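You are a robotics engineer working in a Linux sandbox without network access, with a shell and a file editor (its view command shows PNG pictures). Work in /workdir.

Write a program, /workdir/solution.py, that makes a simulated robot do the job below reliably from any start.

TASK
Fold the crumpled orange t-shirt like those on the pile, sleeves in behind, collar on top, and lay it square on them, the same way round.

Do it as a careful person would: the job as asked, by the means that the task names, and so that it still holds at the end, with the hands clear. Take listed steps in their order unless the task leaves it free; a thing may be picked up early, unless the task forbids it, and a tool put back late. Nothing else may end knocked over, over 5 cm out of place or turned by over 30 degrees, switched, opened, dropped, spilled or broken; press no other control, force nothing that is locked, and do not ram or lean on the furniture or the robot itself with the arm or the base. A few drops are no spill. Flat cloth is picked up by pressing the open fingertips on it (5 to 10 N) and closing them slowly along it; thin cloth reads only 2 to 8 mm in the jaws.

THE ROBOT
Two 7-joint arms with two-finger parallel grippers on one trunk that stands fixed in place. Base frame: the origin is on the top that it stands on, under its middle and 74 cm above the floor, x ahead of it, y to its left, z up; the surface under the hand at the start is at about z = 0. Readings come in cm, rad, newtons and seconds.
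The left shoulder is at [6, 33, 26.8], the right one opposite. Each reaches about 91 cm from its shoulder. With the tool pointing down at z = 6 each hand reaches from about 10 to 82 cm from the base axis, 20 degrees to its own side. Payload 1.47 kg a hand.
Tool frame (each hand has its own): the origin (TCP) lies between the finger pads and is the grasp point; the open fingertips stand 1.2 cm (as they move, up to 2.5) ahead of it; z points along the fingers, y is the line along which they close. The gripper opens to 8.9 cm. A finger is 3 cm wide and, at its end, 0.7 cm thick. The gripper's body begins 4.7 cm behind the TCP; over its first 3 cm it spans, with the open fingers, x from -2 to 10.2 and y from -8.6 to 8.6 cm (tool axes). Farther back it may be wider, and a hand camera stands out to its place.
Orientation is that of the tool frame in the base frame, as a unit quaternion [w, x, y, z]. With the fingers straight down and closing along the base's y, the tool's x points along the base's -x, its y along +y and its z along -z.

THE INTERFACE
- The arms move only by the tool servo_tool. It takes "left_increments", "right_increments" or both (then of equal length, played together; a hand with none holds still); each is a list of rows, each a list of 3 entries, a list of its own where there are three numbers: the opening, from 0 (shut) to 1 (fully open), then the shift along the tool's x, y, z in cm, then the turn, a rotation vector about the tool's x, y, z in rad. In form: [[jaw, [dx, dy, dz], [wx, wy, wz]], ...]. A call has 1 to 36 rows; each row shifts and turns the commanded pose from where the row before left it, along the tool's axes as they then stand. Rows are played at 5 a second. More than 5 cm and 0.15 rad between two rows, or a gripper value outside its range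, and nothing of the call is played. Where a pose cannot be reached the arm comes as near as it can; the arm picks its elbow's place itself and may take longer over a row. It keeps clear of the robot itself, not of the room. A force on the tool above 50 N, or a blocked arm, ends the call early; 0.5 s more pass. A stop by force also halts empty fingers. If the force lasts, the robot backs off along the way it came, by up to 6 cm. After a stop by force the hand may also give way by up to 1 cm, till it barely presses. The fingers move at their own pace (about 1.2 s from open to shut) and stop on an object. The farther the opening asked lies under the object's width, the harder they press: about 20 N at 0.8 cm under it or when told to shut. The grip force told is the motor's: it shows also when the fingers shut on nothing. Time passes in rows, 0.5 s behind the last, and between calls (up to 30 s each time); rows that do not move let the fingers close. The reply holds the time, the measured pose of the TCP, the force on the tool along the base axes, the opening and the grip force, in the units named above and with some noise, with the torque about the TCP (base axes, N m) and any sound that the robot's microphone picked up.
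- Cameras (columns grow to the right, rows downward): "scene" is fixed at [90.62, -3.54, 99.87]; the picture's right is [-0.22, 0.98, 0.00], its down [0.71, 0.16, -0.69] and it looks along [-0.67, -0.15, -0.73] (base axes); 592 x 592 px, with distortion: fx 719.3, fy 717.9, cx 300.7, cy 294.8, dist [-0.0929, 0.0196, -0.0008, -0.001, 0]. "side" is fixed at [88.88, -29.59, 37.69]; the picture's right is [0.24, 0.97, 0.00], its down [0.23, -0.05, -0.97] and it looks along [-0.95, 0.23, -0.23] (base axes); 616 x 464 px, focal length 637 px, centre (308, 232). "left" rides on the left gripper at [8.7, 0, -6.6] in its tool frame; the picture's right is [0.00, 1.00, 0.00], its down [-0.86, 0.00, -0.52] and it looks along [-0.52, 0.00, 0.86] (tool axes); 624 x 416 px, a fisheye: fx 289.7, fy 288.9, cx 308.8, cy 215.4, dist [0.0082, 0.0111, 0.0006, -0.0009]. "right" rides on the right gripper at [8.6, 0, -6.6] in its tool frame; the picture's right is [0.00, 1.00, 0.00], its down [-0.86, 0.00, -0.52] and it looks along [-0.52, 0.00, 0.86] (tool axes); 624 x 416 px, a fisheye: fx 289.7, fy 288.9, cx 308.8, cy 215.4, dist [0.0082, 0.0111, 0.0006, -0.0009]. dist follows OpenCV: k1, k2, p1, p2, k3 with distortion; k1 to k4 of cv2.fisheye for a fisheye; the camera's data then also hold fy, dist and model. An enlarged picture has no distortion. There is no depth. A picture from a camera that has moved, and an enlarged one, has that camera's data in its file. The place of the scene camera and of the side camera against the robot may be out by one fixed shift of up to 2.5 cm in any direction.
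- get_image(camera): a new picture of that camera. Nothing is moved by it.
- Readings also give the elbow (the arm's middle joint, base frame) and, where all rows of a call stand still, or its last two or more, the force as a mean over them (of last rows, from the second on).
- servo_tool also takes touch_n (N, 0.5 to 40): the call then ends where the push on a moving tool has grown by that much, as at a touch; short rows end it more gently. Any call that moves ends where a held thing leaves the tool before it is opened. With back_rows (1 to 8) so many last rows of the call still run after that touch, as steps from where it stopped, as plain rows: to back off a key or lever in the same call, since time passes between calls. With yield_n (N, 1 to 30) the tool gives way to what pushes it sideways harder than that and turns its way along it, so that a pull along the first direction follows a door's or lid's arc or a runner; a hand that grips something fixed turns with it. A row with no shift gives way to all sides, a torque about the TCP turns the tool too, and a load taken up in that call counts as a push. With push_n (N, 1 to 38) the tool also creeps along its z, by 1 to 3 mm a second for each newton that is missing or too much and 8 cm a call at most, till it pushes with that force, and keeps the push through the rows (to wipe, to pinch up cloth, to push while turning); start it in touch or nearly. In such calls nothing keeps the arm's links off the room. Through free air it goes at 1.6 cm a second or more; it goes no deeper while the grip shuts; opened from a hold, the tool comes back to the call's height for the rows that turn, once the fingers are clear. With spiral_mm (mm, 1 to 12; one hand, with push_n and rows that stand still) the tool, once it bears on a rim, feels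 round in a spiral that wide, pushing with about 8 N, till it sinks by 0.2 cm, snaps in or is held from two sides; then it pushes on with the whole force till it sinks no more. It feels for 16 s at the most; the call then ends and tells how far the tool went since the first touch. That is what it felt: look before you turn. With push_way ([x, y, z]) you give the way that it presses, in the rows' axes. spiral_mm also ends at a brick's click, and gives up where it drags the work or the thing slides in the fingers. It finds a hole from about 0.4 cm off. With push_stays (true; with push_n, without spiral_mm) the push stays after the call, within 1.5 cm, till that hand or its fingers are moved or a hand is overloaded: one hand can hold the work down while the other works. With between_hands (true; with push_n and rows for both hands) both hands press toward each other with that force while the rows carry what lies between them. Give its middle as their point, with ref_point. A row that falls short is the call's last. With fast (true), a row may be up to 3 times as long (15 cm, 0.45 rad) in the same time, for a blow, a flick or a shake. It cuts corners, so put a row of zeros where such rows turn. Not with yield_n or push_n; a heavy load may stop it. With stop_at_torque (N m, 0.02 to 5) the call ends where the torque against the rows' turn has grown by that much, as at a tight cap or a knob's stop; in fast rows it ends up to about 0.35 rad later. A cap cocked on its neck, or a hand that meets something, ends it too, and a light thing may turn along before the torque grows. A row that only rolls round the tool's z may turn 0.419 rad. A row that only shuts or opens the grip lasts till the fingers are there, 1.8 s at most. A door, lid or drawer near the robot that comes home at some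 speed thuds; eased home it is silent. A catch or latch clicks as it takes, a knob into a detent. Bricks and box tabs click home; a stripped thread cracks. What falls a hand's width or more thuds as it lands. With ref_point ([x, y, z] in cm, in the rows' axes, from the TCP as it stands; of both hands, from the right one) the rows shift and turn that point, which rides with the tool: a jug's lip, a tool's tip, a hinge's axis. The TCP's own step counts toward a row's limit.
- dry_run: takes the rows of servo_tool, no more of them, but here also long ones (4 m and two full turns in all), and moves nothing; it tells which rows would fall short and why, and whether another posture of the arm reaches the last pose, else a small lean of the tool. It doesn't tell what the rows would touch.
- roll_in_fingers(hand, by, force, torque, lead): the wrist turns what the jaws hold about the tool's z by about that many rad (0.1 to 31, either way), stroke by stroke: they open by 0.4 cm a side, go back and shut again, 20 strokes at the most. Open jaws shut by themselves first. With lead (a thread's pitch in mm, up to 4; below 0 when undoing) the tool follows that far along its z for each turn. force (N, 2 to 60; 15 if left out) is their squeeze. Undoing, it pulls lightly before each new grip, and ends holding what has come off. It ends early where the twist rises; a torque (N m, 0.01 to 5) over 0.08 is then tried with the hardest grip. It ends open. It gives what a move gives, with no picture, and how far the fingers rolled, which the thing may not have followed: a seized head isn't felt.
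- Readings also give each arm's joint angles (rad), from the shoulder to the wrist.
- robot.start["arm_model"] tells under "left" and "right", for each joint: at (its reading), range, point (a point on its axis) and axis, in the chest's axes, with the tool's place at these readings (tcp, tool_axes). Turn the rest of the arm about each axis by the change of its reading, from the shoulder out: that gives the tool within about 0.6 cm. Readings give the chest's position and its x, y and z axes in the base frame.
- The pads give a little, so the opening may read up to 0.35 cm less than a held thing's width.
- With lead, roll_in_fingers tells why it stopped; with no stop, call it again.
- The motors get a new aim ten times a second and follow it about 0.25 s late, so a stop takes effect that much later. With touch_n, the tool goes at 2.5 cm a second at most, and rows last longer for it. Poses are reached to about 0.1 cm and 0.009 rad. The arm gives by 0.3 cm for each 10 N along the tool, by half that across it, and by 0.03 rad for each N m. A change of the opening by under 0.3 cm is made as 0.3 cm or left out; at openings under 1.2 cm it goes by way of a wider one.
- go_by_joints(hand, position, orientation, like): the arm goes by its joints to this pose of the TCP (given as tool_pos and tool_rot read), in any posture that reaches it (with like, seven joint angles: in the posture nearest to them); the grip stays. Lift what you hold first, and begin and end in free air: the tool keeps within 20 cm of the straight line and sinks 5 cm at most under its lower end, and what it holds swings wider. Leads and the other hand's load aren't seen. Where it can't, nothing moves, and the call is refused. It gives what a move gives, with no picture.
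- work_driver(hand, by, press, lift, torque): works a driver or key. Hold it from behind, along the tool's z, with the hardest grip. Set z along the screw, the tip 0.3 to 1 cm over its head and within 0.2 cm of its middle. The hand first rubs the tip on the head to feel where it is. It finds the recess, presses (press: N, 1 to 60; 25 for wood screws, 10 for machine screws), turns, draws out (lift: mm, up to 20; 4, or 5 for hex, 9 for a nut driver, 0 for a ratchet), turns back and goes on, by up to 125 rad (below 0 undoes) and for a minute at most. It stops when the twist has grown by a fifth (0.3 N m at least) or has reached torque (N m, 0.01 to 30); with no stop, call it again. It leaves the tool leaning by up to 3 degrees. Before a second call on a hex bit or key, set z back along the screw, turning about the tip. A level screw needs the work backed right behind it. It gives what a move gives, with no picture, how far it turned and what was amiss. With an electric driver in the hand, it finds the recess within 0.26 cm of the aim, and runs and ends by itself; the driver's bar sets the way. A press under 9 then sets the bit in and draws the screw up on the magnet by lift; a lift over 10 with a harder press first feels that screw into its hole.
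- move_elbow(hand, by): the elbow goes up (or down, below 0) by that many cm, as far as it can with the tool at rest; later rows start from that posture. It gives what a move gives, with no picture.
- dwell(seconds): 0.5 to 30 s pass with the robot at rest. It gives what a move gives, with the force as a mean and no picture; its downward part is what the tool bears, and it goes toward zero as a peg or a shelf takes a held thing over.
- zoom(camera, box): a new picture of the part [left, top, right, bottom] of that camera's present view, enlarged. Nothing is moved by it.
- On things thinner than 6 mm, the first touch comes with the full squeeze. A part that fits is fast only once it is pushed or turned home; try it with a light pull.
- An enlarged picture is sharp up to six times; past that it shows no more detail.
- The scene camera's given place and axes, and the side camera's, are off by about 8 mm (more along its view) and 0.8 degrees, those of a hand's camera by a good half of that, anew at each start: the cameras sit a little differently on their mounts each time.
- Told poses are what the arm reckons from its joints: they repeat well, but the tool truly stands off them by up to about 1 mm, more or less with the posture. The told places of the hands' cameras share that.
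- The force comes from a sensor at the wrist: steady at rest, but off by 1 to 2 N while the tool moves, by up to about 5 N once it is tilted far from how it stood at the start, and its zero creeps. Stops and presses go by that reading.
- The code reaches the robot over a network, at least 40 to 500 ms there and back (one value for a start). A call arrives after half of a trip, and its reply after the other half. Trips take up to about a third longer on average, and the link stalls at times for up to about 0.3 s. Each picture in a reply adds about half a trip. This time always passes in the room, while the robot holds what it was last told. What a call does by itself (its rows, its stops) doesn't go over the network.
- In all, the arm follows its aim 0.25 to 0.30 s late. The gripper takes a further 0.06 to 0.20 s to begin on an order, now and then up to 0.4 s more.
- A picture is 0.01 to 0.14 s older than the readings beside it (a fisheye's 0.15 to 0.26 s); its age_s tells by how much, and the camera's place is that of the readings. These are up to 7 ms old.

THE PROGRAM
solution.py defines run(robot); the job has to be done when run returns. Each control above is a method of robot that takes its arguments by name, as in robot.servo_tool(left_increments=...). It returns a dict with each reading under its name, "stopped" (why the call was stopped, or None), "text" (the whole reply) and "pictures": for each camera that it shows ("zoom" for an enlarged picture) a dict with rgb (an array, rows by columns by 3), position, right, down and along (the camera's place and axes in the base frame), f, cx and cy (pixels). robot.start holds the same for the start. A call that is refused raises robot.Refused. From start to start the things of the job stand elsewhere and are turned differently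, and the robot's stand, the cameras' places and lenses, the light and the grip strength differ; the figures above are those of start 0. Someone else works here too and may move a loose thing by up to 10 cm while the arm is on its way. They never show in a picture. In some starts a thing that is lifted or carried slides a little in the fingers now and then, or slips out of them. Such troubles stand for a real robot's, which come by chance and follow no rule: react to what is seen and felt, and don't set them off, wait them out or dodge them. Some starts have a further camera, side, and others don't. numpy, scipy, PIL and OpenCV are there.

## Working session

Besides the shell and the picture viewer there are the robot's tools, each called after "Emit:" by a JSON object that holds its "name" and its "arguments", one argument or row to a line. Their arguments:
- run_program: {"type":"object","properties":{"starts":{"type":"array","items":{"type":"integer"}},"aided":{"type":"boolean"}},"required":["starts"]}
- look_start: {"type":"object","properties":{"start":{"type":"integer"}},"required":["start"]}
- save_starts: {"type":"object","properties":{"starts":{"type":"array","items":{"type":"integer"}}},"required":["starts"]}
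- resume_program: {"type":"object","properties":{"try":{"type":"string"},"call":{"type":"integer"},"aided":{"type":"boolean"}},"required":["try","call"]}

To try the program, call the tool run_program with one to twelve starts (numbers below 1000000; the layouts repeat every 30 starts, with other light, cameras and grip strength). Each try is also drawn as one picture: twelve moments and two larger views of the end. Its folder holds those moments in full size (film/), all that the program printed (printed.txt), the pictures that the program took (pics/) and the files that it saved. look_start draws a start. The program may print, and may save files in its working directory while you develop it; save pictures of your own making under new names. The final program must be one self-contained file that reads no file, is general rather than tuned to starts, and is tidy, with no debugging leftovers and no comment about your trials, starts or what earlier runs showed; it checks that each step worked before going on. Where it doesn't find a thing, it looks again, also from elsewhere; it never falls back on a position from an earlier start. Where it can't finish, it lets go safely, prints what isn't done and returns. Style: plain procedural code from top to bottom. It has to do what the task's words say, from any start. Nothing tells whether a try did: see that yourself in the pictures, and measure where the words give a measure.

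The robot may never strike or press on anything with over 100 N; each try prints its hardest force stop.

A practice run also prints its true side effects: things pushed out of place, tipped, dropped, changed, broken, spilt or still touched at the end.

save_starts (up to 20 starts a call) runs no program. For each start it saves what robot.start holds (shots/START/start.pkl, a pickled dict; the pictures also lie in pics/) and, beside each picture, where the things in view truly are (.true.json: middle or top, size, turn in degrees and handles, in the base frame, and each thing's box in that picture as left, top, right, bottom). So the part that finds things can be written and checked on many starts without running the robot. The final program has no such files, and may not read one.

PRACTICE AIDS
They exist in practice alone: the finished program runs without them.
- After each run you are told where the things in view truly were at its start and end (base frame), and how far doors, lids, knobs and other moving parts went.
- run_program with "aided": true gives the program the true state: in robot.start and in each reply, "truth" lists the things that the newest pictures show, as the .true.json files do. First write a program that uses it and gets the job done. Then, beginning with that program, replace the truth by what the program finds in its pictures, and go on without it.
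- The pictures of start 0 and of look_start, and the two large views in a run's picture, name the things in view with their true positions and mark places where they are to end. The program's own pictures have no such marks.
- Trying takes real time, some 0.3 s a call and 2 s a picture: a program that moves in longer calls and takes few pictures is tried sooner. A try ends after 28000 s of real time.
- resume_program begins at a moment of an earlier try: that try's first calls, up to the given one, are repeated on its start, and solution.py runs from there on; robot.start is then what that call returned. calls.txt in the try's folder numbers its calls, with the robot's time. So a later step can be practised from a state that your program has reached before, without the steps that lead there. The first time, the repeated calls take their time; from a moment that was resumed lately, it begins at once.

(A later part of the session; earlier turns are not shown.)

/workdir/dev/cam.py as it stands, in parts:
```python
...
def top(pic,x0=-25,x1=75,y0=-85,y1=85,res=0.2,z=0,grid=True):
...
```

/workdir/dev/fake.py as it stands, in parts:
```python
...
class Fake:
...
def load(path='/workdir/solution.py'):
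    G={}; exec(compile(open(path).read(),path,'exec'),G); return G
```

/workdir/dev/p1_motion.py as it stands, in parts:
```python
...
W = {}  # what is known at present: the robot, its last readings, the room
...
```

View /workdir/dev/a.png

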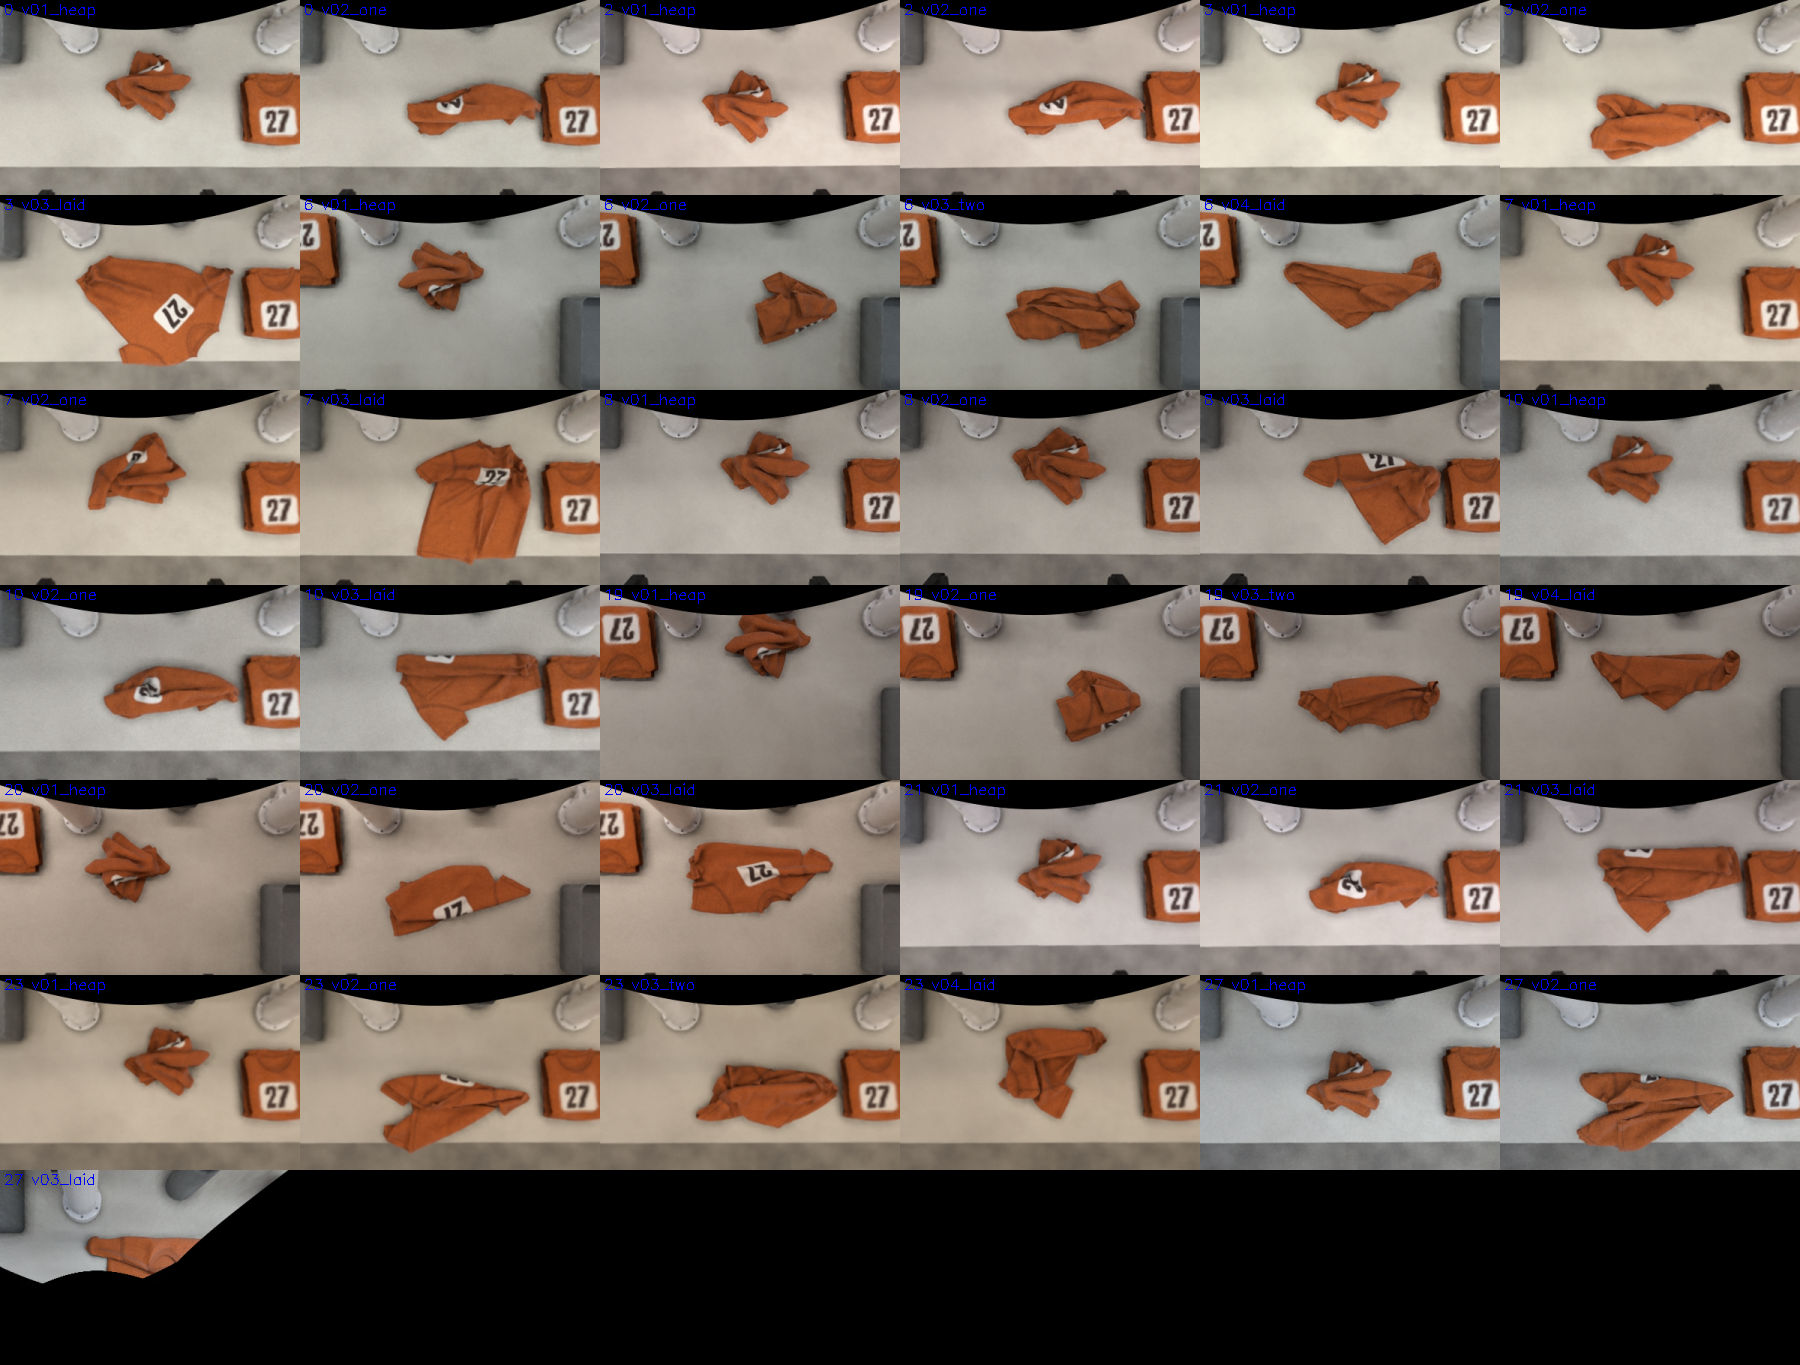

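View /workdir/start0/pics/000_scene.png

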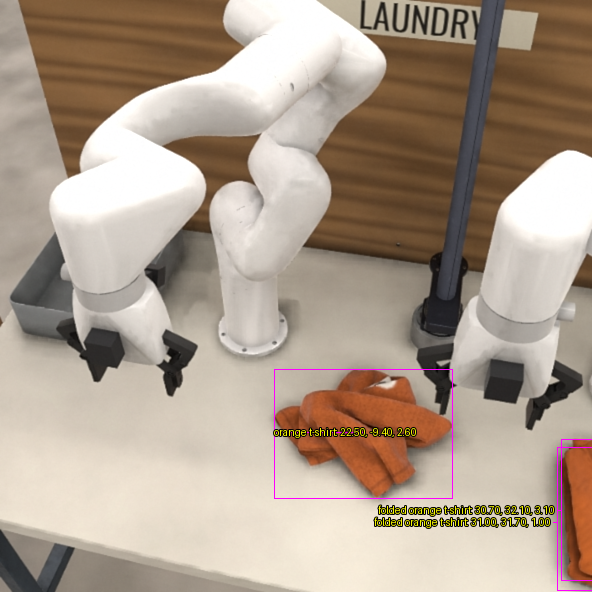

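```bash
cd /workdir; cut -c1-260 runs/006_start3/log.txt; echo; cut -c1-200 runs/006_start7/log.txt | sed -n 8,22p; python3 - <<'E'
import pickle
for s in (0,4,5,6):
    st=pickle.load(open(f'shots/{s}/start.pkl','rb'))
    print(s,{k:(v['position'],v['along']) for k,v in st['pictures'].items() if k in('scene','side')})
E
```

```text
[  2.4    3]     l [36.0, 14.9, 36.0, 0.0, 0.0, 0.0] g8.88 F[0.1, 0.2, 0.0] r [36.0, -34.9, 36.0, 0.0, 0.0, 0.0] g8.88 F[-0.1, 0.2, -0.2]
[  3.6    5]     r [36.0, -25.0, 36.0, -0.1, 0.0, 0.2] g8.88 F[0.2, -0.1, -0.3]
[  7.4   10]     r [36.0, -25.0, 36.0, 360.3, 0.1, -0.2] g8.88 F[-0.1, -0.2, 0.0]
[  9.4   14]     l [37.0, 15.0, 45.9, 0.0, 14.3, 0.0] g8.88 F[1.2, -1.0, 0.6] r [37.1, -15.0, 46.0, 359.8, 13.9, -0.0] g8.88 F[-0.1, 0.7, -0.5]
[ 11.6   16] look [ 4.420e-01 -1.080e-01  2.000e-03  1.459e+00  1.150e-01  2.012e+00
 -2.662e+00] [ 4.420e-01 -1.100e-01  2.000e-03  1.456e+00  1.150e-01  2.014e+00
 -2.658e+00]
[ 11.6   21] heap {'name': 'orange t-shirt', 'centre': [26.0, -6.7, 2.6], 'corners': [[23.5, 6.5, 3.0], [15.1, -11.7, 0.3], [29.4, -21.2, 0.8], [37.9, -1.6, 0.6]], 'top_z': 8.0, 'own_corners': [[31.2, -3.6, 0.6], [29.2, -8.6, 0.2], [24.6, -3.5, 0.1], [28.2, -2
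[ 11.6   21] left -27.9 apart 3.2 l:reach -27.9@6 r:
[ 11.6   22] right 3.5 apart 17.2 l: r:
[ 15.2   27]     l [36.0, 45.0, 36.0, 40.0, -0.2, -0.1] g8.88 F[0.5, -0.3, 0.0] r [27.9, -19.0, 12.6, 188.9, 14.7, 2.1] g4.48 F[-0.1, 0.6, -0.4]
[ 16.1   39]     r [27.9, -19.1, 3.7, 188.7, 15.0, 2.4] g4.48 F[-0.3, 0.6, 1.4]
[ 17.1   62]     r [27.8, -19.0, 3.5, 188.8, 14.7, 2.2] g4.52 F[-0.1, 0.4, 3.9]
[ 24.7  232]     r [27.7, -19.0, 3.1, 188.6, 14.8, 2.1] g0.28 F[0.2, 1.2, 6.1]
[ 31.5  362]     r [32.8, 17.0, 4.1, 188.8, 0.2, 0.5] g0.24 F[0.2, 0.1, 0.4]
[ 33.5  393]     r [32.9, 16.8, 12.1, 188.9, 0.1, 0.2] g4.48 F[0.5, -0.4, 0.2]
[ 33.5  394] back 3.9 apart 10.3 l: r:
[ 37.6  407]     l [36.9, 15.2, 46.0, 0.2, 13.8, -0.1] g8.88 F[0.9, -0.6, 0.9] r [36.9, -14.9, 46.0, 359.9, 14.1, -0.0] g8.88 F[0.2, 0.6, -0.4]
[ 39.0  410] look [ 0.476 -0.115 -0.03   1.464  0.11   2.009 -2.656] [ 0.433 -0.11   0.009  1.459  0.117  2.014 -2.66 ]
[ 39.0  414] one {'name': 'orange t-shirt', 'centre': [36.6, -10.5, 1.7], 'corners': [[32.7, 16.0, 0.6], [26.9, -27.1, 1.1], [44.4, -29.1, 0.2], [35.7, 16.2, 2.5]], 'top_z': 5.7, 'own_corners': [[40.7, -16.8, 0.6], [37.2, -27.8, 0.3], [26.9, -27.1, 1.1], [34.2
[ 39.0  414] (0, 1) 2.8 apart 13.1 l: r:
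[ 39.0  414] (1, 0) -7.4 apart -7.4 l:reach -1.4@4 r:reach 0.1@4,joints -3.2@5,self 0.5@5,mast -5.9@2,walls -1.4@0
[ 42.4  419]     l [33.7, 13.1, 12.4, 1.4, 0.2, 0.2] g4.44 F[0.0, 0.0, 0.1] r [42.3, -27.0, 12.3, 218.2, 0.3, -0.0] g4.48 F[0.3, 0.1, 0.2]
[ 43.5  434]     l [33.8, 13.3, 3.3, 1.8, 0.1, -0.2] g4.44 F[0.2, -0.2, 0.7] r [42.2, -27.0, 3.4, 218.8, -0.2, -0.1] g4.48 F[0.0, 0.1, 1.5]
[ 44.5  457]     l [33.8, 13.2, 2.9, 1.9, -0.1, -0.0] g4.44 F[-0.9, 0.3, 3.3] r [42.3, -27.0, 3.2, 218.9, -0.2, -0.1] g4.48 F[0.1, -0.1, 3.5]
[ 47.9  559]     l [34.0, 13.1, 3.0, 1.6, -0.3, 0.1] g0.72 F[-0.1, -1.5, 6.1] r [42.4, -26.9, 3.2, 219.0, -0.8, 0.1] g0.44 F[-0.6, 0.9, 7.1]
[ 50.9  649]     l [54.1, 15.2, 49.5, -10.1, -14.4, -0.2] g0.68 F[-0.6, -1.0, -1.7] r [54.2, -27.2, 49.5, 206.6, -14.5, -0.2] g0.44 F[-0.1, 1.2, -0.2]
[ 52.6  694]     l [54.0, 16.7, 49.6, -9.9, -14.8, 0.0] g0.68 F[-0.9, -3.1, -1.2] r [54.2, -28.8, 49.7, 206.6, -14.6, -0.4] g0.44 F[0.0, 3.3, 0.1]
[ 52.6  694]     !! stopped in row 6 (left hand): the force on the tool changed by as much as was asked; the commanded pose now lies on the row's line, as far along as the tool got
[ 52.6  697] stretched {'name': 'orange t-shirt', 'centre': [56.1, -6.9, 36.9], 'corners': [[56.4, 17.4, 47.3], [53.2, 17.0, 46.1], [51.5, -33.2, 42.7], [57.4, -30.3, 38.0]], 'top_z': 49.2, 'own_corners': [[50.7, -16.3, 35.2], [51.5, -33.2, 42.7], [58.5, -15.2
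[ 55.9  770]     l [22.2, 16.1, 4.5, -9.8, -0.2, -0.2] g0.68 F[-0.1, -2.4, -0.2] r [22.3, -28.4, 4.4, 206.5, 24.4, 0.1] g0.44 F[0.6, 3.8, -0.8]
[ 58.9  827]     l [22.1, 16.1, 12.4, -9.8, -0.1, -0.2] g4.48 F[0.1, 0.3, -0.1] r [22.2, -28.4, 12.4, 206.4, 24.8, 0.3] g4.44 F[0.3, 1.0, -0.6]
[ 58.9  827] back 0.7 apart 11.8 l:walls 0.7@0 r:
[ 61.7  832]     l [37.0, 15.0, 46.0, -0.2, 13.8, 0.2] g8.88 F[0.8, -0.5, 0.8] r [37.0, -14.9, 46.1, 360.5, 13.7, -0.2] g8.88 F[0.1, 0.6, -0.6]
[ 61.7  832] look [ 0.576 -0.115 -0.119  1.464  0.105  2.005 -2.651] [ 0.625 -0.113 -0.161  1.459  0.101  2.005 -2.651]
[ 61.7  836] laid {'name': 'orange t-shirt', 'centre': [31.0, -7.2, 0.4], 'corners': [[19.1, 16.5, 1.3], [18.7, -30.0, 1.4], [51.5, -18.9, -0.2], [49.4, 6.5, 0.3]], 'top_z': 3.7, 'own_corners': [[25.1, -17.6, 0.2], [22.6, -33.9, 0.2], [52.1, -16.4, -5.1], [20.

[  9.7   19] right 3.2 apart 15.7 l: r:
[ 13.2   24]     l [35.9, 45.0, 35.9, 40.2, -0.3, 0.2] g8.89 F[0.0, 0.2, 0.1] r [18.2, -21.1, 12.7, 352.7, 34.4, -4.7] g4.40 F[0.2, -0.2, -0.3]
[ 14.2   39]     r [17.9, -21.2, 3.8, 353.1, 35.2, -4.3] g4.40 F[-0.3, 0.2, 1.4]
[ 15.3   62]     r [17.8, -21.2, 3.6, 353.1, 34.7, -4.3] g4.40 F[0.3, -0.1, 4.4]
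[ 22.6  240]     r [17.8, -21.1, 3.6, 353.0, 34.7, -4.6] g0.20 F[0.2, -0.1, 8.2]
[ 24.9  324]     r [29.4, -29.5, 41.2, 352.9, 6.6, -0.8] g0.09 F[0.4, -0.1, 0.4]
[ 24.9  324]     !! stopped in row 10 (right hand): the held thing left the tool; the commanded pose is now the measured one
[ 27.2  338]     r [29.3, -29.5, 49.2, 352.9, 6.3, -0.7] g4.49 F[-0.5, 0.1, 0.1]
[ 27.2  338] back 4.0 apart 11.8 l: r:
[ 29.7  342]     l [36.9, 15.0, 46.0, 0.2, 13.9, 0.3] g8.89 F[0.0, 0.1, 0.2] r [36.9, -15.0, 46.0, 360.1, 14.4, -0.2] g8.89 F[-0.2, 0.0, 0.1]
[ 29.7  342] look [ 0.269 -0.119  0.154  1.466  0.133  2.011 -2.674] [ 0.557 -0.112 -0.105  1.463  0.113  2.012 -2.653]
[ 29.7  348] one {'name': 'orange t-shirt', 'centre': [23.0, -13.6, 2.1], 'corners': [[24.2, 1.8, 3.2], [9.2, -8.0, 0.1], [30.9, -29.5, 0.1], [35.3, -29.4, 1.2]], 'top_z': 6.5, 'own_corners': [[25.8, 
[ 29.7  348] (0, 1) 0.6 apart 0.6 l:reach 0.9@4 r:
[ 29.7  348] (1, 0) -8.6 apart -4.8 l: r:reach 1.6@3,joints -8.6@4,self -0.1@5,walls -4.5@3
[ 33.7  354]     l [11.9, -8.6, 12.7, 71.9, -4.6, -14.4] g4.49 F[0.2, 0.1, 0.2] r [32.4, -27.2, 12.6, 230.1, 9.7, 11.8] g4.44 F[0.0, 0.1, 0.0]
0 {'scene': (array([90.62, -3.54, 99.87]), array([-0.6723, -0.1482, -0.7253])), 'side': (array([ 88.88, -29.59,  37.69]), array([-0.9451,  0.2298, -0.2325]))}
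4 {'scene': (array([-66.59, -52.41,  89.27]), array([ 0.7495,  0.297 , -0.5916])), 'side': (array([43.67, 48.71, 46.37]), array([-0.5544, -0.7561, -0.3478]))}
5 {'scene': (array([-40.3 , -22.94,  70.85]), array([ 0.7782,  0.1166, -0.6172])), 'side': (array([-123.08,  -17.84,   77.63]), array([ 0.9281,  0.0061, -0.3722]))}
6 {'scene': (array([ 64.92, -52.5 ,  69.33]), array([-0.551 ,  0.5351, -0.6404])), 'side': (array([ -19.6 , -121.65,   39.5 ]), array([ 0.3781,  0.9118, -0.1603]))}
```

```bash
cd /workdir; ls runs/006_start27/pics runs/006_start7/pics runs/006_start8/pics | grep png | tr '\n' ' '; python3 - <<'E'
import sys,glob,cv2,numpy as np
sys.path.insert(0,'dev')
from cam import *
ims=[]
for s in (7,3,8):
    f=sorted(glob.glob(f'runs/006_start{s}/pics/*_right.png'))[-1]
    ims.append(top(load(f),x0=0,x1=60,y0=-40,y1=25,res=0.11,z=0.4))
cv2.imwrite('dev/a.png',np.hstack(ims))
E
```

```text
000_left.png 000_right.png 000_scene.png 000_side.png 007_left.png 008_right.png 021_left.png 022_right.png 032_scene.png 037_left.png 038_right.png 000_left.png 000_right.png 000_scene.png 000_side.png 007_left.png 008_right.png 019_left.png 020_right.png 029_scene.png 035_left.png 036_right.png 000_left.png 000_right.png 000_scene.png 000_side.png 007_left.png 008_right.png 019_left.png 020_right.png 030_scene.png 035_left.png 036_right.png 
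```

View /workdir/dev/a.png

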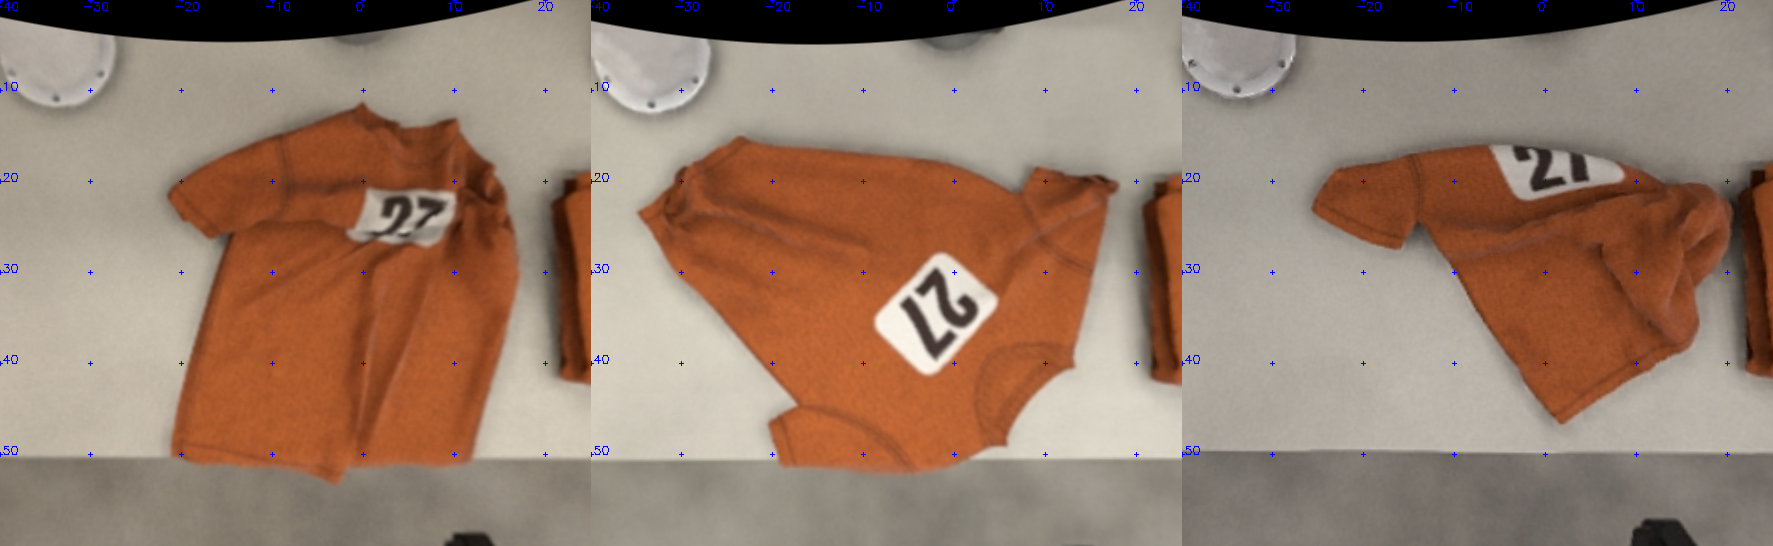

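```bash
cd /workdir; cat > /tmp/reach.py <<'E'
import sys,pickle,numpy as np
sys.path.insert(0,'dev')
import fake
G=fake.load(); r=fake.Fake(G,0); G['begin'](r); W=G['W']; W['walls']=[-200,200]
h='left'; f=G['foot'](h)
print(W['arm'][h]['points'].round(1), W['arm'][h]['tcp'].round(1), W['arm'][h]['range'])
n=dict(W['now']); q0=np.array([0,-0.11,0,1.46,0,1.6,0.])
q,_=G['follow'](h,q0,np.tile(np.r_[f+[38,0],25,180,0,0,0],(1,6,1))); n['left_joint angles']=q[0,-1]; W['now']=n
G['MAST'][:,1]=-500
for z in (3,12,25,40,50,56):
    print('z',z)
    for a in (-45,-30,-15,0,15,30,45,60):
        rs=np.arange(8,88,2.); out=np.ones(len(rs))*9
        for yaw in (180,):
            A=np.r_[f+[38,0],25,180,0,0,0]
            paths=np.array([A+(np.r_[f+[x,0],z,yaw,a,0,0]-A)*np.r_[np.linspace(0,1,12),1][:,None] for x in rs])
            c,room=G['room_for'](h,paths)
            room=np.min([v[:,-1] for v in W['why'].values()],0); out=np.minimum(out,room)
        ok=rs[out>1.5]
        if len(ok):
            wr=lambda x:(x+26*np.sin(np.radians(a)), z+26*np.cos(np.radians(a))-26.8)
            print('   lean',a,ok.min(),ok.max(),' wrist min r %.0f h %.0f'%wr(ok.min()),' max dist %.0f'%np.hypot(*wr(ok.max())), 'holes' if len(ok)!=(ok.max()-ok.min())/2+1 else '')
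E
python3 /tmp/reach.py; python3 - <<'E'
import pickle
for s in range(30):
    st=pickle.load(open(f'/workdir/shots/{s}/start.pkl','rb'))
    print(s,st['pictures']['scene']['position'].round(0).tolist(),end='; ')
E
```

```text
[[  6.   33.   26.8]
 [  6.   33.   26.8]
 [  6.   33.   56.1]
 [ 11.2  33.   56.1]
 [  3.5  33.   90.4]
 [  3.5  33.   90.4]
 [ -4.1  33.  100.1]] [ -4.1  33.  115. ] [[-3.05433  3.05433]
 [-2.02458  2.05949]
 [-3.05433  3.05433]
 [-0.05236  3.15905]
 [-3.05433  3.05433]
 [-1.65806  3.10669]
 [-3.05433  3.05433]]
z 3
   lean -45 34.0 86.0  wrist min r 16 h -5  max dist 68 
   lean -30 34.0 82.0  wrist min r 21 h -1  max dist 69 
   lean -15 30.0 78.0  wrist min r 23 h 1  max dist 71 
   lean 0 24.0 72.0  wrist min r 24 h 2  max dist 72 
   lean 15 16.0 66.0  wrist min r 23 h 1  max dist 73 
   lean 30 10.0 58.0  wrist min r 23 h -1  max dist 71 
z 12
   lean -45 38.0 86.0  wrist min r 20 h 4  max dist 68 
   lean -30 34.0 82.0  wrist min r 21 h 8  max dist 69 
   lean -15 28.0 78.0  wrist min r 21 h 10  max dist 72 
   lean 0 20.0 70.0  wrist min r 20 h 11  max dist 71 
   lean 15 12.0 64.0  wrist min r 19 h 10  max dist 71 
   lean 30 10.0 58.0  wrist min r 23 h 8  max dist 71 
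   lean 45 8.0 52.0  wrist min r 26 h 4  max dist 70 
   lean 60 8.0 46.0  wrist min r 31 h -2  max dist 69 
z 25
   lean -45 34.0 86.0  wrist min r 16 h 17  max dist 70 
   lean -30 18.0 82.0  wrist min r 5 h 21  max dist 72 
   lean -15 14.0 74.0  wrist min r 7 h 23  max dist 71 
   lean 0 10.0 68.0  wrist min r 10 h 24  max dist 72 
   lean 15 8.0 60.0  wrist min r 15 h 23  max dist 71 
   lean 30 8.0 54.0  wrist min r 21 h 21  max dist 70 
   lean 45 8.0 48.0  wrist min r 26 h 17  max dist 68 
   lean 60 8.0 44.0  wrist min r 31 h 11  max dist 67 
z 40
   lean -45 10.0 82.0  wrist min r -8 h 32  max dist 71 
   lean -30 8.0 76.0  wrist min r -5 h 36  max dist 72 
   lean -15 8.0 68.0  wrist min r 1 h 38  max dist 72 
   lean 0 8.0 60.0  wrist min r 8 h 39  max dist 72 
   lean 15 8.0 52.0  wrist min r 15 h 38  max dist 70 
   lean 30 8.0 46.0  wrist min r 21 h 36  max dist 69 
   lean 45 8.0 42.0  wrist min r 26 h 32  max dist 68 
   lean 60 8.0 38.0  wrist min r 31 h 26  max dist 66 
z 50
   lean -45 8.0 76.0  wrist min r -10 h 42  max dist 71 
   lean -30 8.0 68.0  wrist min r -5 h 46  max dist 72 
   lean -15 8.0 60.0  wrist min r 1 h 48  max dist 72 
   lean 0 8.0 50.0  wrist min r 8 h 49  max dist 70 
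   lean 15 8.0 42.0  wrist min r 15 h 48  max dist 69 
   lean 30 8.0 36.0  wrist min r 21 h 46  max dist 67 
   lean 45 8.0 34.0  wrist min r 26 h 42  max dist 67 
   lean 60 8.0 30.0  wrist min r 31 h 36  max dist 64 
z 56
   lean -45 8.0 72.0  wrist min r -10 h 48  max dist 72 
   lean -30 8.0 64.0  wrist min r -5 h 52  max dist 73 
   lean -15 8.0 54.0  wrist min r 1 h 54  max dist 72 
   lean 0 8.0 44.0  wrist min r 8 h 55  max dist 71 
   lean 15 8.0 34.0  wrist min r 15 h 54  max dist 68 
   lean 30 8.0 30.0  wrist min r 21 h 52  max dist 67 
   lean 45 8.0 24.0  wrist min r 26 h 48  max dist 64 
   lean 60 8.0 16.0  wrist min r 31 h 42  max dist 57 
0 [91.0, -4.0, 100.0]; 1 [79.0, -42.0, 55.0]; 2 [79.0, -42.0, 65.0]; 3 [83.0, -25.0, 62.0]; 4 [-67.0, -52.0, 89.0]; 5 [-40.0, -23.0, 71.0]; 6 [65.0, -52.0, 69.0]; 7 [73.0, -38.0, 78.0]; 8 [95.0, -26.0, 60.0]; 9 [64.0, -39.0, 80.0]; 10 [79.0, -30.0, 75.0]; 11 [66.0, -33.0, 81.0]; 12 [-72.0, -34.0, 89.0]; 13 [80.0, 16.0, 56.0]; 14 [71.0, 15.0, 65.0]; 15 [64.0, 16.0, 69.0]; 16 [67.0, 8.0, 78.0]; 17 [65.0, -25.0, 85.0]; 18 [89.0, -33.0, 112.0]; 19 [-0.0, 31.0, 69.0]; 20 [65.0, -49.0, 78.0]; 21 [-13.0, -46.0, 71.0]; 22 [57.0, -61.0, 82.0]; 23 [76.0, -2.0, 67.0]; 24 [67.0, -8.0, 73.0]; 25 [64.0, -71.0, 63.0]; 26 [67.0, 27.0, 72.0]; 27 [72.0, -25.0, 77.0]; 28 [76.0, -49.0, 106.0]; 29 [74.0, 18.0, 62.0]; 
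```

```bash
cd /workdir; python3 - <<'E'
import glob,cv2,numpy as np
ims=[]
for s in (3,6,19):
    ims.append(np.vstack([cv2.imread(sorted(glob.glob(f'runs/006_start{s}/pics/*_{h}.png'))[1]) for h in ('left','right')]))
top=np.hstack(ims)
b=np.hstack([cv2.resize(cv2.imread(f'shots/{s}/pics/000_scene.png'),(468,400)) for s in (4,5,18,11)])
cv2.imwrite('dev/a.png',np.vstack([top,b]))
E
```

```text
(no output)
```

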